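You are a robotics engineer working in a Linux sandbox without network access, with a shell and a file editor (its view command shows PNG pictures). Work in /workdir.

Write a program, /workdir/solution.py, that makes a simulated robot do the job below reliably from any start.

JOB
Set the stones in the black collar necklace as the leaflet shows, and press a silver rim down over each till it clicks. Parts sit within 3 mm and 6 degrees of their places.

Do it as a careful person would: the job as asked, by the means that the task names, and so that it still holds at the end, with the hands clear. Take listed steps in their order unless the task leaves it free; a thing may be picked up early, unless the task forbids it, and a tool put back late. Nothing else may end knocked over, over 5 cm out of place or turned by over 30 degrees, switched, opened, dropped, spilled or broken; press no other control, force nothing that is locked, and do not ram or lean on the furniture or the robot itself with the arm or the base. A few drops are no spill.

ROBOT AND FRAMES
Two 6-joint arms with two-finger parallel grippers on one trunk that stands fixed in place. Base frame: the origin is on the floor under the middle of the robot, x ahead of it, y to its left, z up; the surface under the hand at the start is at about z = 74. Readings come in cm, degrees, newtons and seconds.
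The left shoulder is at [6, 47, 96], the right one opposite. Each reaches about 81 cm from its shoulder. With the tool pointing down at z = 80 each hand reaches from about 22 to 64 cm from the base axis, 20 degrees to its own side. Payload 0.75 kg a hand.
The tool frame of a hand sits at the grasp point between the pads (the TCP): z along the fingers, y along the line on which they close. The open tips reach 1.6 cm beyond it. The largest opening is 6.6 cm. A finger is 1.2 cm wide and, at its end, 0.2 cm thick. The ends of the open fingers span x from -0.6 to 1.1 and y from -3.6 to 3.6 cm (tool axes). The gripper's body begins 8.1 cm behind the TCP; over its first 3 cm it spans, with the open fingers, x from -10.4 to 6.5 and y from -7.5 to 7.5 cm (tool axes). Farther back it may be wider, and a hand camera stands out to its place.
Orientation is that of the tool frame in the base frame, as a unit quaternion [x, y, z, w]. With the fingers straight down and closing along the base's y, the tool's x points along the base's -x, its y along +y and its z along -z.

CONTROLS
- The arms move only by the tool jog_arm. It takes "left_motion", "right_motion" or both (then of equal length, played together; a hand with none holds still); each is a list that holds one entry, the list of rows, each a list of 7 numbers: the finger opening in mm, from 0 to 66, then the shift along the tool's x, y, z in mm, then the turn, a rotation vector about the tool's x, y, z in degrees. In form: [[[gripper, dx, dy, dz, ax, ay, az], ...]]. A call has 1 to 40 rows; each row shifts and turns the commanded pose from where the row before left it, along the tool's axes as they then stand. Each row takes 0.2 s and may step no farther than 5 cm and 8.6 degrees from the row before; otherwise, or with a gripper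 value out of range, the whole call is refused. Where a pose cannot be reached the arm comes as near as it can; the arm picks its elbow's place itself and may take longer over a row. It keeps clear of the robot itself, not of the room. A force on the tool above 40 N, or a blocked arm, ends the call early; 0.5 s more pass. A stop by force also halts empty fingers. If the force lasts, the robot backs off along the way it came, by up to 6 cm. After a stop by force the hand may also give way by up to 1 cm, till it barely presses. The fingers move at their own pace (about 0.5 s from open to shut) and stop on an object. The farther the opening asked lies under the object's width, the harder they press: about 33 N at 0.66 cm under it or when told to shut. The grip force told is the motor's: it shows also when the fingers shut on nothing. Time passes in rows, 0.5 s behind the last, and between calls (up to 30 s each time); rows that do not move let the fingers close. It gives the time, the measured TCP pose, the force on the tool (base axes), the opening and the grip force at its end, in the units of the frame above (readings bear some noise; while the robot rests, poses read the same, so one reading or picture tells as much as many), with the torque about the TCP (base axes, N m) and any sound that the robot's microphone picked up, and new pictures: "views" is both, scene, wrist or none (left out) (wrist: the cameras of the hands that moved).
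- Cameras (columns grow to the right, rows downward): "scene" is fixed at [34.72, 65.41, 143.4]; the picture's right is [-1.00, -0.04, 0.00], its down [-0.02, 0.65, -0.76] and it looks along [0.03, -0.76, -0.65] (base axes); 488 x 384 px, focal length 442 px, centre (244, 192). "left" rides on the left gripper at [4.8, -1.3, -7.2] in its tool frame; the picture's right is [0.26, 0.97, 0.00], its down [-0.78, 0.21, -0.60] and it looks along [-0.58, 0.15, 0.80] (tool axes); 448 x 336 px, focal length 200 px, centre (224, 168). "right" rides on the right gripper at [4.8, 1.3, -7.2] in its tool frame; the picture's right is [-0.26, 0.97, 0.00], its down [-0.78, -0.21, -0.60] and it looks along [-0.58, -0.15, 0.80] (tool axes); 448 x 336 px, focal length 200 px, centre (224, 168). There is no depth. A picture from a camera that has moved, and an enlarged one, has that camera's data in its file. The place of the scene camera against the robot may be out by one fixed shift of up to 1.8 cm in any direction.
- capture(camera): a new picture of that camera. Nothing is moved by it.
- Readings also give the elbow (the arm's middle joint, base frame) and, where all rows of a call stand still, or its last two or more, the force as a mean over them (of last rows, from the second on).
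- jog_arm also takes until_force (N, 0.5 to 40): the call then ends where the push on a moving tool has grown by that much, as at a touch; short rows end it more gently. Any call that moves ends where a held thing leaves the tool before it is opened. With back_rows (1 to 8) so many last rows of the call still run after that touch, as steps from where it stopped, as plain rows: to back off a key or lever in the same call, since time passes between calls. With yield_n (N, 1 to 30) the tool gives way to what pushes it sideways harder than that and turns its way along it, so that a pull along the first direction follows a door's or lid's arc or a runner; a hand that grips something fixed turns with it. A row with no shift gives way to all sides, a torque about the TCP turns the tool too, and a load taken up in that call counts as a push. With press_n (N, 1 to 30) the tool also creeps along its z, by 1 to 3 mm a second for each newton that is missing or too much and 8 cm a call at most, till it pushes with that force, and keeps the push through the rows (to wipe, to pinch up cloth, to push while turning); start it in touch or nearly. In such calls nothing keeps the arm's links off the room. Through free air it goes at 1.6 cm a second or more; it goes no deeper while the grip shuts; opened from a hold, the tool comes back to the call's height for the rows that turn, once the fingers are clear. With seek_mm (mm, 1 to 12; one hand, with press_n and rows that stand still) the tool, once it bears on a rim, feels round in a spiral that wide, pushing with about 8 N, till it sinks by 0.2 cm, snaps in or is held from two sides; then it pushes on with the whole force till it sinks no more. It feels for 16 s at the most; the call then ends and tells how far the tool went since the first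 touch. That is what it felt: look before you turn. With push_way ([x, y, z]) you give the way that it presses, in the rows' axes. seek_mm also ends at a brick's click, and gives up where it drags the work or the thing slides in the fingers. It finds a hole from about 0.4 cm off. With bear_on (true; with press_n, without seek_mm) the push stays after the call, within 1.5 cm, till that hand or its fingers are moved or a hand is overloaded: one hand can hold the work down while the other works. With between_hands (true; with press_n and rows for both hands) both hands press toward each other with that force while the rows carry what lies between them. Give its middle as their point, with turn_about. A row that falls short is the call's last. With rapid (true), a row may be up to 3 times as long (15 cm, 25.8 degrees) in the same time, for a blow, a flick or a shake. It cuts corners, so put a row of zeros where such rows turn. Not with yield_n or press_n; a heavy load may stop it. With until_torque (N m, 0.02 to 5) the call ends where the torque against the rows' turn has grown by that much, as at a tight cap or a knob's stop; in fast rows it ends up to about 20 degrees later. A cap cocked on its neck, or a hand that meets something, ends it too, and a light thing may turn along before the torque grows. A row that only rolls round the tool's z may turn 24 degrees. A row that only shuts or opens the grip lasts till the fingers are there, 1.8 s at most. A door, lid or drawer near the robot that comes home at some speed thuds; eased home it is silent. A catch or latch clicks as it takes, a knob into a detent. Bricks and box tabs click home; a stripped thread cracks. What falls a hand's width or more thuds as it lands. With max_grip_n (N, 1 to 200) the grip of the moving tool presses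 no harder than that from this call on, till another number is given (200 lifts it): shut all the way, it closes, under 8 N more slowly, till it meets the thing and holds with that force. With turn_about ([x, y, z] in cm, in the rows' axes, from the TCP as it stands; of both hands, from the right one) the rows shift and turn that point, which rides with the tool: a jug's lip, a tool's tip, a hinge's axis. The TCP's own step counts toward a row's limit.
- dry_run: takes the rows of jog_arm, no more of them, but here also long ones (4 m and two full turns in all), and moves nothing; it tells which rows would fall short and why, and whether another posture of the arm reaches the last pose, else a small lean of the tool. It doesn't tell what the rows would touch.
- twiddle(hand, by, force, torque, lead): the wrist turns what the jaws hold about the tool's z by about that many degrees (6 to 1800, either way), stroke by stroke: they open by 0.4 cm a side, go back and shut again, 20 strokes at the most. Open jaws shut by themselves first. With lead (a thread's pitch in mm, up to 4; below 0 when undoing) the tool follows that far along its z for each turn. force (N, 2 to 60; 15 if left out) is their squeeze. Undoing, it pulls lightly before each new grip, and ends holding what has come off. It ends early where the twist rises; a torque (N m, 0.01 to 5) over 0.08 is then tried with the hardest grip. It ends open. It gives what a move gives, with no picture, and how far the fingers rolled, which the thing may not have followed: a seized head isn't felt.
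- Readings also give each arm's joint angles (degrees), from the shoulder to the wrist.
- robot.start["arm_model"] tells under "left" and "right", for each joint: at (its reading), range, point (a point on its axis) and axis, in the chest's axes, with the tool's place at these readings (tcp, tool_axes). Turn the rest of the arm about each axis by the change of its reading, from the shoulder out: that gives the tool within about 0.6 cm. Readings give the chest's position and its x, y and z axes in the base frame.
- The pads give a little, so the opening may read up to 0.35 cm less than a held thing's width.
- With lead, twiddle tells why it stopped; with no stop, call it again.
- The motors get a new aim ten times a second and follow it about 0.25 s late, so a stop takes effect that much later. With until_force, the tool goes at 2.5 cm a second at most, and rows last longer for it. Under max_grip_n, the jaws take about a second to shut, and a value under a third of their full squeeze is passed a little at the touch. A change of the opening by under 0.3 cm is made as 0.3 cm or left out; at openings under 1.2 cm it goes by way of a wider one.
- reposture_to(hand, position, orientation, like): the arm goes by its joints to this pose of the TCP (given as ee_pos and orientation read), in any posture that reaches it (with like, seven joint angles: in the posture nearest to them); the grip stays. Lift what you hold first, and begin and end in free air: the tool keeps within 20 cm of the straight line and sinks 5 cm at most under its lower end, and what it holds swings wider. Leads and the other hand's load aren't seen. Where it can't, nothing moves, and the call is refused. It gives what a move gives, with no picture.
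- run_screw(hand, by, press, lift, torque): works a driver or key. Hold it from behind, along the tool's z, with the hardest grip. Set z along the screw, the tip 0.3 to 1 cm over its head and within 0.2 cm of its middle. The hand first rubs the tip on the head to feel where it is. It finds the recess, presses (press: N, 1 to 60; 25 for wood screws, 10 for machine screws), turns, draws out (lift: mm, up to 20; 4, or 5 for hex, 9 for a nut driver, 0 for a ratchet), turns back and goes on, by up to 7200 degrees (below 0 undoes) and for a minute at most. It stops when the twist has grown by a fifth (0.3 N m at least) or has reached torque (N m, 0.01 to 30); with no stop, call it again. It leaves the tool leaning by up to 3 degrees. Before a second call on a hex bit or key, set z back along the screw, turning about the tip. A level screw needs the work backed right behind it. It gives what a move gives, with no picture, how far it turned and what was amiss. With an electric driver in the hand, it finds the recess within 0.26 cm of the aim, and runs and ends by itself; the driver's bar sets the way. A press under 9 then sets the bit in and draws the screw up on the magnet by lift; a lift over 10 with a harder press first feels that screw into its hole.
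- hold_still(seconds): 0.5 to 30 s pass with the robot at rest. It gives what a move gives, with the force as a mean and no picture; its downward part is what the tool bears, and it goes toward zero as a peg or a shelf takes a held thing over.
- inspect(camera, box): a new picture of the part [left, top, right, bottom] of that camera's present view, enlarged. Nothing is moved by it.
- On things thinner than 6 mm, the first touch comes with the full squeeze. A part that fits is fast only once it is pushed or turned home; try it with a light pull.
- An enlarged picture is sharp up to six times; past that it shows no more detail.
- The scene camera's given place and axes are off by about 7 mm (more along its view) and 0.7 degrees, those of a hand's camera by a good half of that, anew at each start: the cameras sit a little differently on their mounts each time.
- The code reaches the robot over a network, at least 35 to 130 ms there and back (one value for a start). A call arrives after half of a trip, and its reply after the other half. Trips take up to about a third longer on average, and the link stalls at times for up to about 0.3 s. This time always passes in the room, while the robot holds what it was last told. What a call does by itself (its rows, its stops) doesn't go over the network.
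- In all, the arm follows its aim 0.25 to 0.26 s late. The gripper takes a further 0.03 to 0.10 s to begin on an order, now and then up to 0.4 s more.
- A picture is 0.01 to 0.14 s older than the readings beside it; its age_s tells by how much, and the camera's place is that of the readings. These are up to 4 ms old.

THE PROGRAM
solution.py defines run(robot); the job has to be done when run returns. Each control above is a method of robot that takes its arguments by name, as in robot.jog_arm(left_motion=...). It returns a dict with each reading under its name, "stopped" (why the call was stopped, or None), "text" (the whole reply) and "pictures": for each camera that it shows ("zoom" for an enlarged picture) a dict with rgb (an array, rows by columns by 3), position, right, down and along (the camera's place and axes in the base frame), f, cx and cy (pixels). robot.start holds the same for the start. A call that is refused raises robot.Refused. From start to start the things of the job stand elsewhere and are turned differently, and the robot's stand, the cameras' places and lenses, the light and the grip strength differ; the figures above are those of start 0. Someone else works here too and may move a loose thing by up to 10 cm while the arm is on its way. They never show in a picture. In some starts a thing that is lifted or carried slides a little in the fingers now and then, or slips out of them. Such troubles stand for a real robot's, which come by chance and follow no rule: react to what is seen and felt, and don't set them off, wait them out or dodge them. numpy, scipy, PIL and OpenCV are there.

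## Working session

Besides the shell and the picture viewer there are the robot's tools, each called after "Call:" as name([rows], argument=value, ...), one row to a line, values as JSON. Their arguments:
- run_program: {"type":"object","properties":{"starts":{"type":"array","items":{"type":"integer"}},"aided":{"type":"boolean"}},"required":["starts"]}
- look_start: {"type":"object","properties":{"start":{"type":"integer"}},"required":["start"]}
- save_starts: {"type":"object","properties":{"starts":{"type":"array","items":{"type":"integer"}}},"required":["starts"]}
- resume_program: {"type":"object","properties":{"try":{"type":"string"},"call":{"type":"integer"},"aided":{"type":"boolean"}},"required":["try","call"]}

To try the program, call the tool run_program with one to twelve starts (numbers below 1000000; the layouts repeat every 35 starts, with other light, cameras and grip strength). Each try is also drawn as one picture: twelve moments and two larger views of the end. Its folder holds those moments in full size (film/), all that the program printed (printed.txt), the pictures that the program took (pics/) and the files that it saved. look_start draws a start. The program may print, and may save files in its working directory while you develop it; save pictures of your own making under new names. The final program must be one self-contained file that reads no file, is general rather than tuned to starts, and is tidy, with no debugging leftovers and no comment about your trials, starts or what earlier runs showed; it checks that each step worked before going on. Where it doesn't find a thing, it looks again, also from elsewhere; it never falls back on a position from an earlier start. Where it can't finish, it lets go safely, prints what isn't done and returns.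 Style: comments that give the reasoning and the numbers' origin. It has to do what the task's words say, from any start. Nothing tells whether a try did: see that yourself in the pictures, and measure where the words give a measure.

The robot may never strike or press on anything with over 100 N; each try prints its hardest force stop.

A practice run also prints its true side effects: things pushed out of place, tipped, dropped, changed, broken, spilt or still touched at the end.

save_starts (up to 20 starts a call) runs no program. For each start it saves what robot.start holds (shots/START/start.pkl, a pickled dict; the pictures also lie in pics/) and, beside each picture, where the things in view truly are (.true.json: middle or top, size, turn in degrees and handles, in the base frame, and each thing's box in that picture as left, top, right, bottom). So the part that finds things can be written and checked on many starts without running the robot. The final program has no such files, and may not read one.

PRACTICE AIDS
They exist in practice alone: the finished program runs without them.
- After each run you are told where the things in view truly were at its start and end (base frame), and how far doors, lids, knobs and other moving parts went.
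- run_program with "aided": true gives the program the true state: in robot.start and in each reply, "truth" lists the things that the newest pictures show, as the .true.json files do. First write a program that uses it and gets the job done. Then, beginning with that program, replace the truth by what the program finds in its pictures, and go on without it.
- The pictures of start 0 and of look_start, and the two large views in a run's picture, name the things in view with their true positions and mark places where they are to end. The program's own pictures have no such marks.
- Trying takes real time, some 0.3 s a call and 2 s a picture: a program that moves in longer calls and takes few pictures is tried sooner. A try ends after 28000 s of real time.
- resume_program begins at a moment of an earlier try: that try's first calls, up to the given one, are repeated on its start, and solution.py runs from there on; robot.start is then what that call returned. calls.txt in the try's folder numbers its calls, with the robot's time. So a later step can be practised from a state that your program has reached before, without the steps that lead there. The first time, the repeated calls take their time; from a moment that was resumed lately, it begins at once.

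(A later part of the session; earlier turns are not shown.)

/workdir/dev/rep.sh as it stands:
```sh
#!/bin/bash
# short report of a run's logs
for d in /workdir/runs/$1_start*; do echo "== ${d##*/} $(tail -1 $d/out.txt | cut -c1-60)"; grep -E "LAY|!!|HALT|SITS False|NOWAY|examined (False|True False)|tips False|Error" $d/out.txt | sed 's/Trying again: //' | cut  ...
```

```bash
cd /workdir/dev; ls; wc -l src/*; cp -r src src_v4; ./rep.sh 028 | head -250
```

```text
a1.py
a2.py
a3.py
a4.py
a5.py
a6.py
a7.py
a8.py
akin.py
b1.py
b2.py
b3.py
b4.py
b5.py
b6.py
build.sh
c1.py
c2.py
c3.py
c4.py
c5.py
c6.py
c7.py
c7_1.0.pkl
c7_1.pkl
c7_old.pkl
c8.py
c9.py
cal1.py
cal2.pkl
cal2.py
cal3.py
core.py
e1.py
e2.py
e3.py
e4.py
e5.py
ed.py
explib.py
f1.py
f10.py
f2.py
f3.py
f4.py
f5.py
f6.py
f7.py
f8.py
f9.py
g1.py
g2.py
g3.py
geo.py
k1.py
kin.py
m.png
m1.png
mkres.py
mont.py
o1.txt
o2.txt
p1.py
plot.py
pm.py
rep.sh
scenes0.png
scenes1.png
scenes2.png
show.py
sm.py
src
src_v1
src_v2
src_v3
t1.py
t2.py
t3.py
t4.py
t5.py
t6.py
t7.py
truth.py
v1.py
v2.py
v3.py
v4.py
v5.pkl
v5.py
v6.pkl
v6.py
v7.py
v8.py
vis.py
x10.py
x11.py
x12.py
x13.py
x14.py
x15.py
x16.py
x17.py
x6.py
x7.py
x8.py
x9.py
xlib.py
xlog.py
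xsetup.py
     7 src/00_head.py
    83 src/10_kin.py
    14 src/15_shapes_hand.py
   218 src/20_vision.py
   121 src/25_shapes.py
   184 src/30_arm.py
   247 src/35_room.py
    67 src/40_calibrate.py
   219 src/50_find.py
   214 src/60_plan.py
   166 src/70_eyes.py
   256 src/80_hands.py
   180 src/90_main.py
  1976 total
== 028_start11  997 END
 228   LAY [46.   32.   74.53] tilt 0 lean 33 cost 14.7
 407   LAY [30.    0.   74.53] tilt 0 lean -5 cost 15.0
 541   HALT stopped in row 3 (right hand): the force on the tool passed its limit at 40 N (the reading [-0.3 -0.5 -0.2] heard None
 541 !! stopped in row 3 (right hand): the force on the tool passed its limit at 40 N (the readings are from after the stop); the 
== 028_start14  860 END
== 028_start18 1320 END
 714   LAY [30.    0.   74.51] tilt 0 lean 27 cost 15.0
 781   SITS False small rim <small [57.6, 11.2, 76.2] T9>
 783   SITS False small rim <small [57.6, 11.2, 76.2] T9>
 783 !! the small rim doesn't sit right.
 920 examined True False small rim [20.4 -5.5 75.4] T105 
 931 examined True False large rim [19.  -6.6 75.7] T89 
 945 examined False False tiny rim [19.3 -5.2 75.2] T90 
 963 examined True False small rim [19.4 -2.  75.4] T91 
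 975 examined True False large rim [20.2 -2.1 75.7] T90 
1243   LAY [30.    0.   74.51] tilt 0 lean -4 cost 15.3
== 028_start19  944 END
 851   LAY [28.    0.   74.42] tilt 0 lean 24 cost 15.0
== 028_start20 1068 END
 210   LAY [ 42.   -20.    76.17] tilt 93 lean -54 cost 31.5
 253   LAY [ 42.   -20.    75.56] tilt 0 lean -54 cost 16.2
 425   LAY [44.   32.   74.92] tilt 93 lean -51 cost 30.7
 470   LAY [44.   32.   74.46] tilt 0 lean -52 cost 14.7
 829   LAY [ 44.   -18.    75.56] tilt 0 lean 23 cost 14.9
== 028_start22 1190 END
 402   LAY [46.   36.   74.73] tilt 93 lean -53 cost 30.6
 447   LAY [46.   36.   74.42] tilt 0 lean -52 cost 14.5
 772   SITS False small rim <small [52.5, 6.7, 76.3] T17>
 774   SITS False small rim <small [52.5, 6.7, 76.3] T17>
 774 !! the small rim doesn't sit right.
 803   LAY [30.    0.   74.85] tilt -20 lean 40 cost 20.2
 971 examined True False tiny rim [ 39.1 -19.3  74.4] T0 <tiny [38.3, -19.4, 74.4] T0>
1011   LAY [30.    0.   74.42] tilt 0 lean -10 cost 14.9
1080   SITS False tiny rim <tiny [55.0, -7.4, 76.2] T10>
1082   SITS False tiny rim <tiny [55.0, -7.4, 76.2] T10>
1082 !! the tiny rim doesn't sit right.
== 028_start23  949 END
 700   LAY [30.    0.   74.36] tilt 0 lean -11 cost 15.2
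== 028_start4 1016 END
 396 !! the tiny blue stone isn't where it was.
 403 examined False False tiny blue stone [30.9 22.6 74.6] T0 
 534 examined True False tiny rim [39.5 33.1 75.2] T58 
 769   LAY [30.    0.   74.52] tilt 0 lean 27 cost 15.4
 875   LAY [30.    0.   74.52] tilt 0 lean -14 cost 15.0
== 028_start5  926 END
 637   LAY [32.  12.  74.4] tilt 0 lean 22 cost 14.5
 853   LAY [ 34.  -16.   74.4] tilt 0 lean 33 cost 14.5
== 028_start6 1002 END
 171   SITS False large purple stone <large [49.1, 5.0, 76.2] T0>
 246   SITS False medium teal stone <medium [49.9, 1.4, 76.1] T0>
 520   LAY [30.    0.   74.42] tilt 0 lean 30 cost 15.5
 696   LAY [30.    0.   74.42] tilt 0 lean -12 cost 15.0
 842   LAY [34.   16.   74.42] tilt 0 lean 28 cost 14.6
== 028_start8  822 END
 406   SITS False tiny blue stone <tiny [49.8, -12.6, 76.0] T0>
== 028_start9 1049 END
 432   LAY [30.    0.   74.37] tilt 0 lean -15 cost 15.1
 521 examined True False tiny rim [ 52.  -24.4  75. ] T134 
 536 examined False False large rim [47.7 26.4 76.7] T113 
```

```bash
cd /workdir/dev; cat src/00_head.py src/10_kin.py src/15_shapes_hand.py src/20_vision.py src/25_shapes.py
```

```text
import copy
from dataclasses import dataclass, field

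import cv2
import numpy as np
from scipy.optimize import least_squares
from scipy.spatial.transform import Rotation
# ---------------------------------------------------------------- kinematics
# Link lengths, the bend of the upper arm and the ranges follow from robot.start["arm_model"].
# The arm has six joints; the third of the seven readings is always zero.
UPPER_ARM, UPPER_BEND, FOREARM, HAND = 30.585, 11.227, 30.0, 19.974
Q_MIN = np.array([-175., -104, 2, -175, -105, -175])
Q_MAX = np.array([175., 70, 178, 175, 126, 175])
REAL_JOINTS = [0, 1, 3, 4, 5, 6]
MIRROR = {"left": -1, "right": 1}
SHOULDER = {"left": np.array([6., 47, 96]), "right": np.array([6., -47, 96])}
UP = np.array([0., 0, 1])


def turn(axis, degrees):
    """Rotation matrices about base axis 0, 1 or 2; takes arrays of angles too."""
    a = np.radians(degrees)
    i, j = (axis + 1) % 3, (axis + 2) % 3
    m = np.zeros(np.shape(a) + (3, 3))
    m[..., axis, axis] = 1
    m[..., i, i] = m[..., j, j] = np.cos(a)
    m[..., j, i] = np.sin(a)
    m[..., i, j] = -np.sin(a)
    return m


def rotation(vector):
    """Rotation matrix of a rotation vector in degrees."""
    return cv2.Rodrigues(np.radians(np.asarray(vector, float)))[0]


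def rotation_vector(matrix):
    return Rotation.from_matrix(matrix).as_rotvec(degrees=True)


def unit(v):
    v = np.asarray(v, float)
    return v / (np.linalg.norm(v, axis=-1, keepdims=True) + 1e-12)


def angle_between(a, b):
    return np.degrees(np.arccos(np.clip(np.sum(unit(a) * unit(b), -1), -1, 1)))


def links(side, q):
    """Elbow, wrist centre, TCP and tool axes for joint angles q (one set or many)."""
    q, m = np.asarray(q, float), MIRROR[side]
    waist = turn(2, m * q[..., 0])
    forearm = waist @ turn(1, q[..., 1] + q[..., 2])
    axes = forearm @ turn(2, m * q[..., 3]) @ turn(1, q[..., 4]) @ turn(2, m * q[..., 5])
    elbow = SHOULDER[side] + UPPER_ARM * (waist @ turn(1, q[..., 1] + UPPER_BEND))[..., 2]
    wrist = elbow + FOREARM * forearm[..., 2]
    return elbow, wrist, wrist + HAND * axes[..., 2], axes


def forward(side, q):
    return links(side, q)[2:]


def inverse(side, position, axes):
    """Joint angles with the elbow up and the wrist bent down; NaN where out of reach."""
    m = MIRROR[side]
    w = position - HAND * axes[..., 2] - SHOULDER[side]
    cosine = (np.sum(w * w, -1) - UPPER_ARM ** 2 - FOREARM ** 2) / (2 * UPPER_ARM * FOREARM)
    bend = np.arccos(np.where(abs(cosine) <= 1, cosine, np.nan))
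    heading = np.degrees(np.arctan2(w[..., 1], w[..., 0]))
    shoulder = np.degrees(np.arctan2(np.hypot(w[..., 0], w[..., 1]), w[..., 2])
                          - np.arctan2(FOREARM * np.sin(bend), UPPER_ARM + FOREARM * cosine)) - UPPER_BEND
    elbow = np.degrees(bend) + UPPER_BEND
    r = np.swapaxes(turn(2, heading) @ turn(1, shoulder + elbow), -1, -2) @ axes
    wrist = np.degrees([m * np.arctan2(r[..., 1, 2], r[..., 0, 2]), np.arccos(np.clip(r[..., 2, 2], -1, 1)),
                        m * np.arctan2(r[..., 2, 1], -r[..., 2, 0])])
    return np.stack([m * heading, shoulder, elbow, *wrist], -1)


def jacobian(side, q):
    """Shift (cm) and turn (degrees) of the tool per degree of each joint."""
    position, axes = forward(side, q + np.vstack([np.zeros(6), 1e-3 * np.eye(6)]))
    return np.vstack([(position[1:] - position[0]).T, rotation_vector(axes[1:] @ axes[0].T).T]) / 1e-3


def tool_axes(heading, lean):
    """Fingers down, closing level and leaning toward the heading; a positive lean raises the camera."""
    return turn(2, heading) @ turn(1, 180 - np.asarray(lean, float)) @ turn(2, 180)

# ---------------------------------------------------------------- the hand's shape
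# Measured in enlarged wrist pictures at several openings: the finger ends in an edge from x = -0.145 to
# 0.845 that is 0.164 thick; the slopes say how its four sides run back from there, per cm along -z.
TIP_Z, TIP_BACK, TIP_FRONT, TIP_THICK = 1.6, -.145, .845, .164
SLOPE_FRONT, SLOPE_BACK, SLOPE_OUTER, SLOPE_INNER = .19, .334, .46, .092


def finger_section(side, opening, back, margin=0.):
    """The four corners of one finger (side is 1 or -1), that far behind its end, in the tool frame."""
    inner = opening / 2 - .01
    return np.array([[x, side * y, TIP_Z - back + (margin if back == 0 else 0)]
                     for x in (TIP_BACK - SLOPE_BACK * back - margin, TIP_FRONT + SLOPE_FRONT * back + margin)
                     for y in (inner + SLOPE_INNER * back - margin, inner + TIP_THICK + SLOPE_OUTER * back + margin)])

# ---------------------------------------------------------------- pictures and outline fitting
# Everything is found by laying the outline of a known shape over a picture. An outline is a tuple of
# points, their tangents and the length that each point stands for. A pose is (position, axes).
ORIGIN = np.zeros(3), np.eye(3)


def shifted(pose, twist):
    """The pose shifted (cm) and turned about its own origin (degrees), both in base axes."""
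    return pose[0] + twist[:3], rotation(twist[3:]) @ pose[1]


def twist_between(pose, other):
    return np.r_[other[0] - pose[0], rotation_vector(other[1] @ pose[1].T)]


def compose(outer, inner):
    return outer[0] + outer[1] @ inner[0], outer[1] @ inner[1]


def relative(outer, pose):
    return outer[1].T @ (pose[0] - outer[0]), outer[1].T @ pose[1]


def polyline(points, spacing):
    """Outline along the straight pieces between the points."""
    pieces = []
    for a, b in zip(points[:-1], points[1:]):
        a, b = np.asarray(a, float), np.asarray(b, float)
        n = int(np.ceil(np.linalg.norm(b - a) / spacing))
        pieces.append((a + np.outer((np.arange(n) + .5) / n, b - a), np.tile(unit(b - a), (n, 1)),
                       np.full(n, np.linalg.norm(b - a) / n)))
    return joined(pieces)


def circle(centre, radius, spacing, weight=1.):
    n = int(np.ceil(2 * np.pi * radius / spacing))
    a = (np.arange(n) + .5) * 2 * np.pi / n
    return (centre + radius * np.c_[np.cos(a), np.sin(a), 0 * a], np.c_[-np.sin(a), np.cos(a), 0 * a],
            np.full(n, weight * 2 * np.pi * radius / n))


def joined(outlines):
    return tuple(np.concatenate(column) for column in zip(*outlines))


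def only(outline, keep):
    return tuple(column[keep] for column in outline)


def placed(outline, pose):
    return outline[0] @ pose[1].T + pose[0], outline[1] @ pose[1].T, outline[2]


def lookup(image, pixels):
    """Values of an image between its pixels; pixels has the shape (rows, columns, 2)."""
    return cv2.remap(image, pixels.astype(np.float32), None, cv2.INTER_LINEAR, borderMode=cv2.BORDER_REPLICATE)


class Picture:
    """A picture with its camera's pose and a mask of what the fingers leave free."""

    def __init__(self, shot, pose):
        self.rgb = np.ascontiguousarray(shot["rgb"])
        self.focal = shot["f"]
        self.centre = np.array([shot["cx"], shot["cy"]]) - .5
        self.pose = pose
        self.smooth = cv2.GaussianBlur(self.rgb.astype(np.float32), (0, 0), .8)
        self.free = np.zeros(self.rgb.shape[:2], np.uint8)
        self.free[3:-3, 3:-3] = 1
        self.heeded = np.ones_like(self.free)
        self.fields = {}

    def heeding(self, mask):
        """A copy in which edges count only on this mask."""
        other = copy.copy(self)
        other.heeded, other.fields = mask, {}
        return other

    def block(self, corners):
        """Mask out the convex hull of these points."""
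        pixels = np.clip(self.project(corners), -2e4, 2e4).astype(np.int32)
        cv2.fillConvexPoly(self.free, cv2.convexHull(pixels), 0)

    def project(self, points):
        v = (points - self.pose[0]) @ self.pose[1]
        return v[..., :2] / np.maximum(v[..., 2:], .3) * self.focal + self.centre

    def ray(self, pixel):
        v = (np.asarray(pixel, float) - self.centre) / self.focal
        return unit(np.concatenate([v, np.ones(v.shape[:-1] + (1,))], -1) @ self.pose[1].T)

    def at_height(self, pixel, z):
        ray = self.ray(pixel)
        return self.pose[0] + ray * (z - self.pose[0][2]) / np.minimum(ray[..., 2:], -1e-3)

    def scale(self, point):
        """Pixels per cm at that point."""
        return self.focal / max((point - self.pose[0]) @ self.pose[1][:, 2], .3)

    def shows(self, points):
        u, v = np.clip(self.project(points), 0, np.array(self.free.shape[::-1]) - 1).round().astype(int).T
        return self.free[v, u] > 0

    def trace(self, outline):
        """Pixels, unit normals and lengths (pixels) of an outline."""
        pixels = self.project(outline[0])
        along = (self.project(outline[0] + .01 * outline[1]) - pixels) * 100
        return pixels, unit(along)[:, ::-1] * [1, -1], np.linalg.norm(along, axis=1) * outline[2]

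    def edges(self, pixels, normals, reach):
        """The best edge within reach along each normal: its offset and its contrast (0 for none)."""
        steps = np.arange(-np.ceil(reach) - 1, np.ceil(reach) + 1.1, .5)
        line = pixels[:, None] + steps[:, None] * normals[:, None]
        along = normals[:, None, ::-1] * [1, -1]
        profile = sum(lookup(self.smooth, line + k * along) for k in (-1.5, 0, 1.5)) / 3
        slope = np.linalg.norm(profile[:, 2:] - profile[:, :-2], axis=2) / (profile.mean((1, 2))[:, None] + 20)
        before, middle, after = slope[:, :-2], slope[:, 1:-1], slope[:, 2:]
        steps = steps[2:-2]
        merit = np.sqrt(np.minimum(middle, .3)) * np.exp(-(steps / reach) ** 2) * (middle >= before) * (middle > after)
        merit *= lookup(self.heeded, line[:, 2:-2])
        best = np.arange(len(pixels)), merit.argmax(1)
        a, b, c = before[best], middle[best], after[best]
        offsets = steps[best[1]] + .25 * np.clip((a - c) / (a - 2 * b + c - 1e-9), -1, 1)
        return offsets, np.where(merit[best] > 0, b, 0)

    def field(self, cell):
        """Edge directions as doubled angles on a grid of so many pixels: near 1 in size on a clear edge."""
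        if cell not in self.fields:
            tone = cv2.GaussianBlur(np.log(self.smooth + 20), (0, 0), .6 * cell)
            dx, dy = (cv2.Sobel(tone, cv2.CV_32F, *d, scale=cell / 8)[::cell, ::cell] for d in ((1, 0), (0, 1)))
            doubled = np.dstack([(dx * dx - dy * dy).sum(2), 2 * (dx * dy).sum(2)])
            size = np.linalg.norm(doubled, axis=2)
            # Only what stands out against its surroundings counts, so soft shadows drop out.
            self.fields[cell] = doubled / (size + .025 ** 2 + .6 * cv2.GaussianBlur(size, (0, 0), 2))[..., None]
        return self.fields[cell] * (self.free * self.heeded)[::cell, ::cell, None]

    def scores(self, outlines, reach, cell):
        """For each outline a map of the edge length that it covers when shifted by up to reach pixels."""
        n, field = int(np.ceil(reach / cell)), self.field(cell)
        limit = np.array(field.shape[1::-1]) + n
        field = np.pad(field, ((2 * n, 2 * n), (2 * n, 2 * n), (0, 0)))
        for outline in outlines:
            pixels, normals, lengths = self.trace(outline)
            cells = np.round(pixels / cell).astype(int)
            near = ((cells >= -n) & (cells < limit)).all(1)
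            if not near.any():
                yield np.zeros((2 * n + 1, 2 * n + 1))
                continue
            cells, (x, y) = cells[near], normals[near].T
            low, high = cells.min(0), cells.max(0) + 1
            template = np.zeros((*(high - low)[::-1], 2), np.float32)
            np.add.at(template, tuple((cells - low).T[::-1]), np.c_[x * x - y * y, 2 * x * y] * lengths[near, None])
            yield cv2.matchTemplate(field[low[1] + n:high[1] + 3 * n, low[0] + n:high[0] + 3 * n], template, cv2.TM_CCORR)

    def slide(self, outline_at, poses, reach, cell):
        """Shift each pose across the view, by up to reach cm, to where it fits best; gives the scores and the poses."""
        merits, found = [], []
        maps = self.scores([outline_at(pose) for pose in poses], reach * self.scale(poses[0][0]), cell)
        for (position, axes), scores in zip(poses, maps):
            shift = (np.array(cv2.minMaxLoc(scores)[3]) - len(scores) // 2) * cell
            merits.append(scores.max() / self.scale(poses[0][0]))
            found.append((position + self.pose[1][:, :2] @ shift / self.scale(position), axes))
        return np.array(merits), found

    def best_slide(self, outline_at, poses, reach, cell):
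        merits, found = self.slide(outline_at, poses, reach, cell)
        return found[merits.argmax()]

    def levelled(self, middle, half_width, scale):
        """The view round a point as if the camera looked straight down, with so many pixels to the cm there."""
        size, height = int(2 * half_width * scale), self.pose[0][2] - middle[2]
        axes = turn(0, 180)
        centre = size / 2 - (middle - self.pose[0]) @ axes[:, :2] * scale
        grid = np.stack(np.meshgrid(*[np.arange(size) + .5] * 2), -1)
        pixels = self.project(self.pose[0] + np.dstack([(grid - centre) / scale, np.full((size, size), height)]) @ axes.T)
        rgb = cv2.GaussianBlur(self.rgb, (0, 0), max(.4 * self.scale(middle) / scale, .1))
        level = Picture(dict(rgb=lookup(rgb, pixels), f=scale * height, cx=centre[0], cy=centre[1]), (self.pose[0], axes))
        level.free = cv2.erode(lookup(self.free, pixels), np.ones((3, 3)))
        return level


@dataclass
class Fit:
    pose: tuple
    information: np.ndarray  # of the twist, from the edges alone
    length: float            # cm of outline in view
    matched: float           # cm of it that lie on an edge


def align(picture, outline_at, pose, spread, reaches, expected=None):
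    """Pull a rigid outline onto the picture's edges; spread is how far (cm, degrees) it may lie from expected."""
    expected = expected or pose
    prior = np.diag(1 / np.square(spread)) if np.ndim(spread) == 1 else np.linalg.inv(spread)
    for reach in reaches:
        outline = outline_at(pose)
        outline = only(outline, picture.shows(outline[0]))
        if len(outline[0]) < 8:
            return Fit(pose, np.zeros((6, 6)), 0, 0)
        pixels, normals, lengths = picture.trace(outline)
        offsets, contrast = picture.edges(pixels, normals, reach)
        local = (outline[0] - picture.pose[0]) @ picture.pose[1]
        pull = np.c_[normals, -(normals * local[:, :2]).sum(1) / local[:, 2]] * picture.focal / local[:, 2:]
        pull = pull @ picture.pose[1].T
        slopes = np.c_[pull, np.radians(np.cross(outline[0] - pose[0], pull))]
        # Edge errors hang together over some 20 pixels, so that length counts as one sample of 0.5 pixels.
        clear = contrast ** 2 / (contrast ** 2 + .03 ** 2)
        trust = clear * lengths / 20 / .5 ** 2
        off, twist = twist_between(expected, pose), np.zeros(6)
        for _ in range(4):
            miss = offsets - slopes @ twist
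            weights = trust / (1 + (miss / max(.6, reach / 3)) ** 2) ** 2
            information = slopes.T @ (slopes * weights[:, None])
            twist = np.linalg.solve(information + prior, slopes.T @ (weights * offsets) - prior @ off)
        pose = shifted(pose, twist)
    near = np.exp(-((offsets - slopes @ twist) / max(1.2, reach / 2)) ** 2)
    scale = picture.scale(pose[0])
    return Fit(pose, information, lengths.sum() / scale, (clear * near * lengths).sum() / scale)

# ---------------------------------------------------------------- the work's shapes
# All measured in enlarged pictures. The collar's frame lies on the board's top under the middle of the wooden
# disc that the collar is laid round; its x points to the disc's key, away from the cups.
BOARD_THICK, BOARD_MIDDLE, BOARD_HALF = 1.1, np.array([-3.5, 0]), np.array([12., 28])
PLATE_TOP, CUP_FLOOR, DISC_TOP, CUP_TOP = .32, .4, .45, .8
DISC_RADIUS, CUP_CIRCLE, CUP_WALL = 6., 8., .19
CUP_ANGLES = (0, 27, 51.45, 73.95)
STONE_RADII = (1.3, 1.1, .95, .8)


def on_collar(angle, radius, z):
    a = np.radians(angle)
    return np.stack([-radius * np.cos(a), radius * np.sin(a), z + 0 * a], -1)


def collar_outline():
    key = [[6.1, 1.43, DISC_TOP], [7, 1.43, DISC_TOP], [7, -1.43, DISC_TOP], [6.1, -1.43, DISC_TOP]]
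    angles = np.linspace(-75, 75, 61)
    edge = on_collar(angles, np.interp(abs(angles), range(0, 76, 15), (9.96, 9.92, 9.8, 9.7, 9.58, 9.41)), PLATE_TOP)
    end = np.array([[-.79, 8.62, PLATE_TOP], [.6, 6.87, PLATE_TOP]])
    pieces = [polyline(points, .3) for points in (key, np.vstack([end[::-1] * [1, -1, 1], edge, end]))]
    disc = circle([0, 0, DISC_TOP], DISC_RADIUS, .3)
    pieces.append(only(disc, disc[0][:, 0] < 0))
    for angle, radius in zip(CUP_ANGLES, STONE_RADII):
        pieces += [circle(on_collar(a, CUP_CIRCLE, CUP_TOP), radius + CUP_WALL, .25) for a in {angle, -angle}]
    return joined(pieces)


COLLAR = collar_outline()


class Kind:
    """A turned part, given by its profile as (radius, height) corners and the weight of those that show as creases.
    Its frame lies in the middle of its base."""

    def __init__(self, name, size, profile, creases, hue=None):
        self.name, self.size, self.hue = name, size, hue
        self.profile, self.creases = np.array(profile), creases
        self.radius, self.height = self.profile.max(0)
        self.solid = np.zeros((150, 200), np.uint8)  # the section, in tenths of a mm
        cv2.fillPoly(self.solid, [np.round(np.vstack([self.profile * [-1, 1], self.profile[::-1]]) * 100).astype(int)
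                                  if hue else np.round(self.profile * 100).astype(int)], 1)
        self.solid = cv2.erode(self.solid, np.ones((3, 3)))
        self.solid[0] = 0
        self.views = {}

    def view(self, angle, distance):
        """The outline for an eye in the x-z plane, that many degrees off the axis and that far away."""
        if (angle, distance) not in self.views:
            way = turn(1, angle)[:, 2]
            pieces = [circle([0, 0, self.profile[i, 1]], self.profile[i, 0], .12, weight) for i, weight in self.creases.items()]
            # A smooth face draws a line where it turns away from the eye.
            for a, b in zip(self.profile[:-1], self.profile[1:]):
                if b[1] - a[1] > .3 and abs(b[0] - a[0]) < .01 and way[0] * distance > 1.05 * a[0]:
                    x = a[0] ** 2 / (way[0] * distance)
                    pieces += [polyline([[x, y, a[1]], [x, y, b[1]]], .12) for y in np.sqrt(a[0] ** 2 - x * x) * np.array([1, -1])]
            if self.hue:
                stretch = np.array([self.radius - LEDGE] * 2 + [self.height - SHOULDER_HEIGHT])
                points, tangents, lengths = placed(circle(0, 1, .12), (0, turn(1, np.degrees(np.arctan2(*(way / stretch)[::2])))))
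                dome = (points * stretch + [0, 0, SHOULDER_HEIGHT], unit(tangents * stretch),
                        lengths * np.linalg.norm(tangents * stretch, axis=1))
                pieces.append(only(dome, points[:, 2] > .15))
            outline = joined(pieces)
            toward_eye = unit(self.height / 2 * UP + distance * way - outline[0])
            sight = outline[0][:, None] + np.arange(.04, 3.5, .03)[:, None] * toward_eye[:, None]
            radius, height = np.hypot(sight[..., 0], sight[..., 1]), sight[..., 2]
            hidden = self.solid[np.clip(height * 100, 0, 149).astype(int), np.clip(radius * 100, 0, 199).astype(int)]
            self.views[angle, distance] = only(outline, ~hidden.any(1))
        return self.views[angle, distance]

    def outline(self, pose, eye):
        sight = eye - pose[0] - pose[1][:, 2] * self.height / 2
        angle = 3 * int(round(angle_between(sight, pose[1][:, 2]) / 3))
        distance = 1.4 ** round(np.log(np.linalg.norm(sight)) / np.log(1.4))
        return placed(self.view(angle, distance), (pose[0], axes_along(pose[1][:, 2], sight)))

    def rest_height(self, tilt):
        """Height of the grip point over level ground that the part touches with this tilt."""
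        radius, height = self.profile.T
        return (radius * abs(np.sin(np.radians(tilt))) + (GRIP_HEIGHT - height) * np.cos(np.radians(tilt))).max()

    def hull(self, pose, margin=0.):
        """Points whose convex hull holds the part."""
        rings = [circle([0, 0, z], self.radius + margin, .5)[0] for z in (-margin, self.height + margin)]
        return np.vstack(rings) @ pose[1].T + pose[0]


def axes_along(z, toward=(1., .01, .02)):
    """Axes with this z, and with x as near to the other direction as can be."""
    y = unit(np.cross(z, toward))
    return np.stack([np.cross(y, z), y, z], -1)


SHOULDER_HEIGHT, LEDGE, RIM_HEIGHT = .72, .2, .9
RESTING = .15       # of a rim's base over the seat, before it has clicked
GRIP_HEIGHT = .5    # the grip point, on a part's axis: within its straight wall and about at its centre of mass


def grip_point(pose):
    return pose[0] + GRIP_HEIGHT * pose[1][:, 2]


def stone(name, size, hue):
    r, height = STONE_RADII[size], (1.3, 1.2, 1.2, 1.1)[size]
    a = np.radians(np.arange(0, 91, 10))
    dome = np.c_[(r - LEDGE) * np.cos(a), SHOULDER_HEIGHT + (height - SHOULDER_HEIGHT) * np.sin(a)]
    return Kind(name + " stone", size, [(r - .12, 0), (r, .11), (r, SHOULDER_HEIGHT), *dome], dict.fromkeys(range(4), 1), hue)


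def rim(name, size):
    r = STONE_RADII[size]
    profile = [(r + .275, 0), (r + .4, 0), (r + .4, .85), (r + .35, RIM_HEIGHT), (r - .15, RIM_HEIGHT), (r - .15, .7),
               (r + .2, .6)]
    # Of the chamfer's two edges, often only one shows.
    return Kind(name + " rim", size, profile, {0: 1, 1: 1, 2: .5, 3: .6, 4: 1, 5: 1})


# The leaflet's colours from the middle cup outward, with their hue on OpenCV's scale of 180.
STONES = [stone("large purple", 0, 149), stone("medium teal", 1, 86), stone("small red", 2, 3), stone("tiny blue", 3, 115)]
SPARES = [stone("medium yellow", 1, 20), stone("small green", 2, 58)]
RIMS = [rim(name, size) for size, name in enumerate(("large", "medium", "small", "tiny"))]
```

```bash
cd /workdir/dev; cat src/30_arm.py src/35_room.py
```

```text
# ---------------------------------------------------------------- one arm
# A joint stands still while its aim lies within this many degrees of it (friction over stiffness, measured
# as half the lost motion when the joint is reversed).
FRICTION = np.array([.15, 1.13, .46, .13, .24, .23])
# What the joints may lie off their corrected readings (degrees): the wrist has play that no reading shows.
PLAY = np.array([.1, .1, .1, .4, .4, .4])
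STIFFNESS = np.array([43, 265, 227, 10.4, 37, 10.4])  # N m per radian, from the force told against the lag
WIDE = 6.6


class Failed(Exception):
    """A step didn't work."""


class Halted(Failed):
    """A move ended early, so the arm's aim isn't known any more."""


def camera_pose(shot):
    axes = np.array([shot["right"], shot["down"], shot["along"]]).T
    return np.array(shot["position"], float), Rotation.from_matrix(axes).as_matrix()


def sag(side, q):
    """How far (degrees) the weight of the links pulls each joint past its aim; fitted to the readings at rest."""
    reach = np.stack(links(side, q)[:3], -2)[..., :2] - SHOULDER[side][:2]
    shoulder = np.linalg.norm(reach, axis=-1) @ [.0178, .015, .007]
    return shoulder[..., None] * np.eye(6)[1] + .35 * np.eye(6)[2]


class Arm:
    """Poses are true ones as far as they are known: the joints' readings are corrected by self.offsets."""

    def __init__(self, robot, side):
        self.robot, self.side = robot, side
        self.offsets, self.bias = np.zeros(6), np.zeros(6)
        self.opening, self.clicked = WIDE, False
        self.read(robot.start)
        self.full_view = robot.start["pictures"][side]
        self.mount = relative(forward(side, self.q), camera_pose(self.full_view))
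        self.aim = self.q - sag(side, self.q)

    def read(self, reply):
        self.reply, self.width = reply, reply[self.side + "_width"]
        self.force = np.array(reply[self.side + "_wrist_force"])
        self.clicked |= "snap" in str(reply.get("heard"))
        q = np.array(reply[self.side + "_joint angles"])[REAL_JOINTS]
        pose = np.array(reply[self.side + "_ee_pos"]), Rotation.from_quat(reply[self.side + "_orientation"]).as_matrix()
        # Joints and pose are both rounded; weighted by their rounding errors they give the joints more finely.
        weights = 1 / np.array([.004] * 3 + [.033] * 3)
        system = np.vstack([jacobian(self.side, q) * weights[:, None], np.eye(6) / .03])
        misses = np.r_[twist_between(forward(self.side, q), pose) * weights, np.zeros(6)]
        self.q = q + np.linalg.lstsq(system, misses, rcond=None)[0]

    @property
    def pose(self):
        return forward(self.side, self.q + self.offsets)

    @property
    def empty(self):
        """Whether the fingers have shut as far as they were told."""
        return self.width < self.opening + .25

    @property
    def lag(self):
        """How far each joint's aim pulls ahead of it."""
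        return self.aim + sag(self.side, self.q) - self.bias - self.q

    def joints_for(self, pose):
        return inverse(self.side, *pose) - self.offsets

    def restart(self, q):
        """Go by the joints; unlike rows, this tells the robot its aim outright."""
        position, axes = forward(self.side, q)
        self.read(self.robot.reposture_to(hand=self.side, position=position.tolist(), like=np.insert(q, 2, 0).tolist(),
                                          orientation=Rotation.from_matrix(axes).as_quat().tolist()))
        self.aim = q

    def send(self, aims, **options):
        """Take the aim through these joint angles, one row each unless a row would be too long."""
        rows, last = [], self.aim
        for aim in aims:
            for n in range(1, 99):
                position, axes = forward(self.side, np.linspace(last, aim, n + 1))
                shifts = np.einsum("nji,nj->ni", axes[:-1], np.diff(position, axis=0)) * 10
                turns = rotation_vector(np.swapaxes(axes[:-1], 1, 2) @ axes[1:])
                if np.linalg.norm(shifts, axis=1).max() < 49 and np.linalg.norm(turns, axis=1).max() < 8.5:
                    break
            rows += np.c_[np.full(n, self.opening * 10), shifts, turns].tolist()
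            last = aim
        for first in range(0, len(rows), 40):
            self.read(self.robot.jog_arm(**{self.side + "_motion": [rows[first:first + 40]]}, **options))
            why = self.reply["stopped"] or next((key for key in self.reply if "out of reach" in key), None)
            if why:
                self.aim = self.q.copy()
                raise Halted(why)
        self.aim = last

    def follow(self, path):
        """Run along these joint angles, each joint's aim leading by its friction. Ends within some mm."""
        steps = np.diff(np.vstack([self.q, path]), axis=0)
        lead = np.empty_like(path)
        last = np.clip(self.lag, -FRICTION, FRICTION)
        for i, step in enumerate(steps):
            lead[i] = last = np.where(abs(step) > .01, np.sign(step) * FRICTION, last)
        aims = path - sag(self.side, path) + lead + self.bias * [0, 1, 0, 0, 0, 0]
        # At rest no joint is left pulling, or it would creep on; only the shoulder stays ready to go down.
        rest = aims[-1] - lead[-1] + FRICTION * [0, .7, 0, 0, 0, 0]
        self.send([*aims, aims[-1], aims[-1], rest])
        self.bias = np.where(abs(steps[-1]) > .01, aims[-1] + sag(self.side, self.q) - self.q - lead[-1], self.bias)

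    def ease(self, goal, touching=False, pace=.25):
        """Bring the TCP straight to a near goal. The commanded orientation has coarse steps, so it is left as it is;
        the shift is chosen such that the joints which friction lets go of take the TCP there."""
        way = goal - self.pose[0]
        moves = jacobian(self.side, self.q + self.offsets)[:3]
        position, axes = forward(self.side, self.aim)
        per_shift = np.linalg.inv(jacobian(self.side, self.aim))[:, :3]
        lag, before = self.lag, self.q
        rows = int(np.linalg.norm(way) / pace) + 1
        moved, aims = np.zeros(6), []
        for row in range(1, rows + 1):
            shift = np.zeros(3)
            for _ in range(150):
                pull = lag + per_shift @ shift
                slide = pull - np.clip(pull, -FRICTION, FRICTION)
                miss = way * row / rows - moves @ (moved + slide)
                if miss @ miss < .01 ** 2:
                    break
                shift += .4 * miss
            lag, moved, position = pull - slide, moved + slide, position + shift
            aims.append(inverse(self.side, position, axes))
        self.send([*aims, aims[-1]])
        if touching:
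            return
        # A joint that moved is at the edge of its friction, and none can be past it.
        lag = np.where(abs(self.q - before) > .04 + .2 * FRICTION * [0, .2, 1, 0, 0, 0],
                       np.sign(self.q - before) * FRICTION, np.clip(self.lag, -FRICTION, FRICTION))
        self.bias += .6 * (self.lag - lag)

    def push(self, newtons, anchor):
        """Set each joint's pull such that the fingertips press straight down with about that force. The joints that
        could take them sideways are drawn back to the anchor's angles, or the loose board would creep along."""
        motion = jacobian(self.side, self.q + self.offsets)
        lever = motion[2] + np.cross(np.radians(motion[3:].T), self.pose[1][:, 2] * TIP_Z)[:, 2]
        pulls = np.degrees(-newtons * np.degrees(lever) / 100 / STIFFNESS)
        # The shoulder has to slide for the force to rise, and its friction grows with the load.
        pulls[1] = 1.3 * pulls[1] + FRICTION[1]
        self.send([*self.aim + np.outer([.35, .7, 1, 1, 1], pulls - self.lag + (anchor - self.q) * [1, 0, 0, 1, 1, 1])])

    def relax(self):
        """Take all pull off the joints, so that the hand doesn't spring when it lets go."""
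        for _ in range(2):
            self.send([*self.aim + np.outer([.5, 1, 1], FRICTION * [0, .3, 0, 0, 0, 0] - self.lag)])

    def grip(self, opening):
        self.opening = min(opening, WIDE)
        self.send([self.aim] * 3)

    def look(self, point, half_height, margin=.08):
        """An enlarged picture that shows at least so many cm round the point, the fingers masked with that margin."""
        full = self.full_view
        size = np.array(full["rgb"].shape[1::-1])
        local = relative(compose(self.pose, self.mount), (point, np.eye(3)))[0]
        # Past six times there is no more detail.
        half = size / 2 * np.clip(half_height * full["f"] / local[2] / (size[1] / 2), 1 / 6, 1)
        middle = np.clip(local[:2] / local[2] * full["f"] + [full["cx"], full["cy"]], half, size - half)
        box = np.round(np.r_[middle - half, middle + half]).astype(int).tolist()
        shot = self.robot.inspect(camera=self.side, box=box)["pictures"]["zoom"]
        # The camera's told place is out by a shift that doesn't turn with the hand, so it is taken from the joints.
        tool = self.pose
        picture = Picture(shot, compose(tool, self.mount))
        picture.q, picture.tool = self.q, tool
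        if margin:
            for side in (1, -1):
                corners = np.vstack([finger_section(side, self.width, back, margin) for back in (0, 7)])
                picture.block(corners @ tool[1].T + tool[0])
        return picture

    def doubt(self, point):
        """Covariance of the pose in which a thing at that point is seen, from the play in the joints."""
        motion = jacobian(self.side, self.q)
        motion[:3] += np.cross(np.radians(motion[3:].T), point - self.pose[0]).T
        return motion @ np.diag(PLAY ** 2) @ motion.T + np.diag([.03 ** 2] * 3 + [.1 ** 2] * 3)
# ---------------------------------------------------------------- what stands where, and room for the hand
STAND_FRONT, STAND_TOP = 18., 83.3  # the robot's own stand
CLUTTER = 52.   # from this far beside the collar on, jars and the like stand on the table, up to 10 cm tall
TALLEST = 2.4   # cm over the board: a large rim on its edge beside it, or any part lying on it, is no higher
COLLAR_RADIUS, BOARD_BACK = 10., BOARD_MIDDLE[0] + BOARD_HALF[0]


@dataclass(eq=False)
class Cup:
    size: int
    angle: float

    def pose(self, collar, z=CUP_FLOOR):
        return compose(collar, (on_collar(self.angle, CUP_CIRCLE, z), np.eye(3)))


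@dataclass(eq=False)
class Part:
    kind: Kind
    pose: tuple
    merit: float = 0        # of its fit in the survey; infinite once it has been seen from near
    examined: bool = False  # whether its kind and pose come from a close look
    upright: bool = False   # whether it was let go the right way up and hasn't been looked at since
    cup: Cup = None         # once it lies in its cup, or on it
    fast: bool = False      # whether a rim has clicked
    sights: list = field(default_factory=list)   # the sight lines of close looks that left doubt
    stances: list = field(default_factory=list)  # the tool axes that it has been taken or pressed with where it lies

    @property
    def axis(self):
        return self.pose[1][:, 2]

    @property
    def middle(self):
        return self.pose[0] + self.axis * self.kind.height / 2

    @property
    def tilt(self):
        return angle_between(self.axis, UP)


def hand_points(opening):
    """Points on the fingers and on the low edges of the gripper's body, in the tool frame."""
    points = []
    for side in (1, -1):
        for back in (0, .3, .6, 1, 1.5, 2.2, 3.2, 4.5, 6):
            inner_back, outer_back, inner_front, outer_front = finger_section(side, opening, back)
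            points += [inner_back, inner_front, *np.linspace(outer_back, outer_front, 4)]
    rails = (-10.4, -9.6), (-10.4, -8.1), (-8.9, -8.1), (5, -8.1), (6.5, -8.1), (6.5, -9.6)
    points += [[x, y, z] for x, z in rails for y in np.linspace(-7.5, 7.5, 11)]
    return np.array(points + [[x, y, -16] for x in (-10.4, 9) for y in (-7.5, 7.5)])


# The corners of the open fingers' ends, of the body's front and of the body with the camera farther back.
CORNERS = np.array([[x, y, z] for xs, width, z in (((-.2, .9), 3.6, TIP_Z), ((-10.4, 6.5), 7.5, -8.1), ((-10.4, 9), 7.5, -16))
                    for x in xs for y in (width, -width)])
NO_LOAD = np.zeros((0, 3))


def above(across, up):
    """Distance to a thing that reaches down to the table, from the distances to its side and to its top."""
    return np.where((across > 0) & (up > 0), np.hypot(across, up), np.maximum(across, up))


class Room:
    def __init__(self, collar):
        self.collar = collar
        self.leaflet = BOARD_BACK + 1  # its foot, in the collar's frame: 2 to 6 cm behind the board
        self.parts = []
        self.load = NO_LOAD  # points round the part that is carried, in the tool frame
        self.cups = [Cup(size, angle) for size, a in enumerate(CUP_ANGLES) for angle in sorted({a, -a})]

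    @property
    def board_top(self):
        return self.collar[0][2]

    def local(self, points):
        return (points - self.collar[0]) @ self.collar[1]

    def beside_board(self, points):
        """Distance from the board's edge, below zero on the board."""
        return (abs(self.local(points)[..., :2] - BOARD_MIDDLE) - BOARD_HALF).max(-1)

    def off_board(self, point):
        """The way out over the board's nearest edge."""
        way = self.local(point)[:2] - BOARD_MIDDLE
        edge = np.argmax(abs(way) - BOARD_HALF)
        return np.sign(way[edge]) * self.collar[1][:, edge]

    def beside_collar(self, points):
        return np.linalg.norm(self.local(points)[..., :2], axis=-1) - COLLAR_RADIUS

    def ground(self, point):
        """The height of what a part lies on whose middle is there."""
        if self.beside_collar(point) < 0:
            return self.board_top + PLATE_TOP
        # Right at the board's edge, the middle's height helps to tell.
        return self.board_top - BOARD_THICK * (self.beside_board(point) + np.clip((self.board_top - point[2]) / 2, -.3, .3) > .4)

    def cup_near(self, point, reach):
        """The cup whose axis passes within reach of the point, or None."""
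        return next((cup for cup in self.cups if np.linalg.norm((cup.pose(self.collar)[0] - point)[:2]) < reach), None)

    def on_table(self, points):
        """Whether points lie on the table's free part, between the robot's stand and the leaflet."""
        x, y, _ = np.moveaxis(self.local(points), -1, 0)
        return (points[..., 0] > STAND_FRONT + 1) & (abs(y) < CLUTTER) & (x < BOARD_BACK + np.where(abs(y) < 24, 5.5, 10))

    def move_collar(self, seen):
        """The board is loose and creeps under a push; what lies on it goes along."""
        collar = np.r_[seen[0][:2], self.board_top], turn(2, rotation_vector(seen[1])[2])
        for part in self.parts:
            if self.beside_board(part.middle) < .4:
                part.pose = compose(collar, relative(self.collar, part.pose))
        self.collar = collar

    def furniture(self, points):
        """Distance from the stand, the clutter and the leaflet, which leans back by 28 degrees; a lamp hangs to its left."""
        x, y, z = np.moveaxis(self.local(points), -1, 0)
        leaflet = self.leaflet + np.where(y < 25, .46 * (z + BOARD_THICK), 4) - x
        return np.min([leaflet, above(CLUTTER - abs(y), z - 10), above(points[..., 0] - STAND_FRONT, points[..., 2] - STAND_TOP) - 1], 0)

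    def posts(self, without=()):
        """Everything on the table and the board as upright cylinders: x, y, top and radius."""
        posts = [(*self.collar[0] + DISC_TOP * UP, COLLAR_RADIUS)]
        posts += [(*cup.pose(self.collar, CUP_TOP)[0], STONE_RADII[cup.size] + CUP_WALL)
                  for cup in self.cups if cup not in without]
        for part in self.parts:
            if part in without or part.cup in without:
                continue
            kind = part.kind
            if part.cup and kind.hue:
                posts += [(*part.pose[0] + SHOULDER_HEIGHT * UP, kind.radius),
                          (*part.pose[0] + kind.height * UP, kind.radius - LEDGE - .1)]
            else:
                # Only a part that is home is known to the mm.
                hull = kind.hull(part.pose, 0 if part.cup else .25)
                posts.append((*part.middle[:2], hull[:, 2].max(), np.linalg.norm((hull - part.middle)[:, :2], axis=1).max()))
        return np.array(posts)

    def gaps(self, points, posts):
        """Distance of points from the nearest of the posts and the furniture."""
        gaps = self.furniture(points)
        low = points[..., 2] < self.board_top + 5
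        near = points[low]
        gap = above(np.linalg.norm(near[:, None, :2] - posts[:, :2], axis=2) - posts[:, 3], near[:, 2:] - posts[:, 2])
        gaps[low] = np.minimum(gaps[low], gap.min(1))
        return gaps

    def headroom(self, poses):
        """How far the open hand and its load stay from the furniture and above all that lies about."""
        points = poses[0][..., None, :] + np.vstack([CORNERS, self.load]) @ np.swapaxes(poses[1], -1, -2)
        return np.minimum(self.furniture(points), points[..., 2] - self.board_top - TALLEST).min(-1)


def strain(q):
    """How awkward a posture is; infinite where the arm can't take it or follows its aim badly."""
    _, shoulder, elbow, forearm, wrist, roll = np.moveaxis(q, -1, 0)
    with np.errstate(invalid="ignore"):
        # Nearly stretched, or with the wrist nearly straight, small steps of the hand need large ones of the joints.
        fine = (shoulder < 67) & (elbow > 34) & (elbow < 165) & (abs(forearm) < 100) & (wrist > 18) & (wrist < 120) \
            & (abs(roll) < 168)
    cost = (np.maximum(60 - elbow, 0) / 11) ** 2 + (np.maximum(35 - wrist, 0) / 12) ** 2 + (forearm / 70) ** 2 \
        + (np.maximum(abs(roll) - 150, 0) / 20) ** 2 + (np.maximum(elbow - 140, 0) / 15) ** 2
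    return np.where(fine, cost, np.inf)


def effort(q, other):
    """About the seconds that the arm takes between two postures."""
    return (abs(q - other) * [1.5, 1.5, 1.5, 1, 1, 1]).max(-1) / 40


def route(arm, room, start, goal):
    """Joint angles along a free way on which the TCP goes straight if it can, or None."""
    q = np.linspace(start, goal, 21)
    position, axes = forward(arm.side, q + arm.offsets)
    line = np.linspace(position[0], position[-1], 21)
    need = min(room.headroom((position[[0, -1]], axes[[0, -1]])).min() - .3, 1)
    # On the way the hand may be a cm lower than it is told, so a low way is arched.
    least = min(.25 * np.linalg.norm(line[-1, :2] - line[0, :2]), max(2.5 - need, 0))
    for share, arch in ((1, least), (1, 3), (.5, 3), (0, 3), (.5, 6), (0, 6), (0, 10), (1, 0), (0, 0)):
        way = position + share * (line - position) + arch * np.sin(np.linspace(0, np.pi, 21))[:, None] * UP
        path = arm.joints_for((way, axes)) if share or arch else q
        with np.errstate(invalid="ignore"):
            smooth = abs(np.diff(path, axis=0)).max() < 25 and path[:, 2].min() > min(start[2], goal[2], 32) - 1 \
                and (path > Q_MIN + 2).all() and (path < Q_MAX - 2).all() and path[:, 4].min() > min(start[4], goal[4], 12) - 1
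        if smooth and room.headroom((way, axes)).min() > need:
            # Rows of at most 3.5 cm and 7.5 degrees.
            turns = np.linalg.norm(rotation_vector(np.swapaxes(axes[:-1], 1, 2) @ axes[1:]), axis=1)
            rows = np.r_[0, np.cumsum(np.maximum(np.linalg.norm(np.diff(way, axis=0), axis=1) / 3.5, turns / 7.5) + 1e-6)]
            at = np.linspace(0, rows[-1], int(np.ceil(rows[-1])) + 1)[1:]
            return np.stack([np.interp(at, rows, column) for column in path.T], 1)
    return None


def drawn_in(q, share):
    """The posture on the way to one with the hand 20 cm up, well away from everything, and not swung round."""
    return q + share * (np.r_[q[0], 5, 105, q[3], 60, q[5]] - q)


def way_to(arm, room, goal):
    """A free way to these joint angles, or None; where there is no direct one, the arm swings round drawn in."""
    for share in (0, .3, .6, 1) if np.isfinite(goal).all() else ():
        stops = [arm.q, drawn_in(arm.q, share), drawn_in(goal, share), goal] if share else [arm.q, goal]
        legs = [route(arm, room, a, b) for a, b in zip(stops, stops[1:])]
        if all(leg is not None for leg in legs):
            return np.vstack(legs)
    return None


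def travel(arm, room, pose):
    rise(arm, room, .3)
    path = way_to(arm, room, arm.joints_for(pose))
    if path is None:
        raise Failed("no free way")
    arm.follow(path)


def rise(arm, room, clearance=1.):
    """Straight up till the hand is over all that lies about; at full stretch also a little toward the shoulder."""
    for _ in range(3):
        position, axes = arm.pose
        height = room.board_top + TALLEST + clearance - (position + np.vstack([CORNERS, room.load]) @ axes.T)[:, 2].min()
        if height < .4:
            return
        inward = unit((SHOULDER[arm.side] - position) * [1, 1, 0])
        for slant in (0, .2, .5, 1):
            path = arm.joints_for((position + np.outer([.3, .6, 1], (height + .3) * (UP + slant * inward)), axes))
            if np.isfinite(path).all() and (path[:, 2] > 25).all():
                arm.follow(path)
                break


# In the hand camera's picture, this ray (column 224, row 70) passes well over the fingertips.
CLEAR_RAY = unit([0, -.49, 1])


def views(arm, room, point, distance):
    """Postures from which the camera sees a point at that distance: joints, sight lines and strain."""
    heading, lean = (grid.ravel() for grid in np.meshgrid(np.arange(0, 360, 12), np.arange(-54, 43, 6)))
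    axes = tool_axes(heading, lean)
    sight = axes @ arm.mount[1] @ CLEAR_RAY
    position = point - distance * sight - axes @ arm.mount[0]
    q = arm.joints_for((position, axes))
    cost = np.where(room.headroom((position, axes)) > 1 + distance / 12, strain(q), np.inf)
    good = np.isfinite(cost)
    return q[good], sight[good], cost[good]
```

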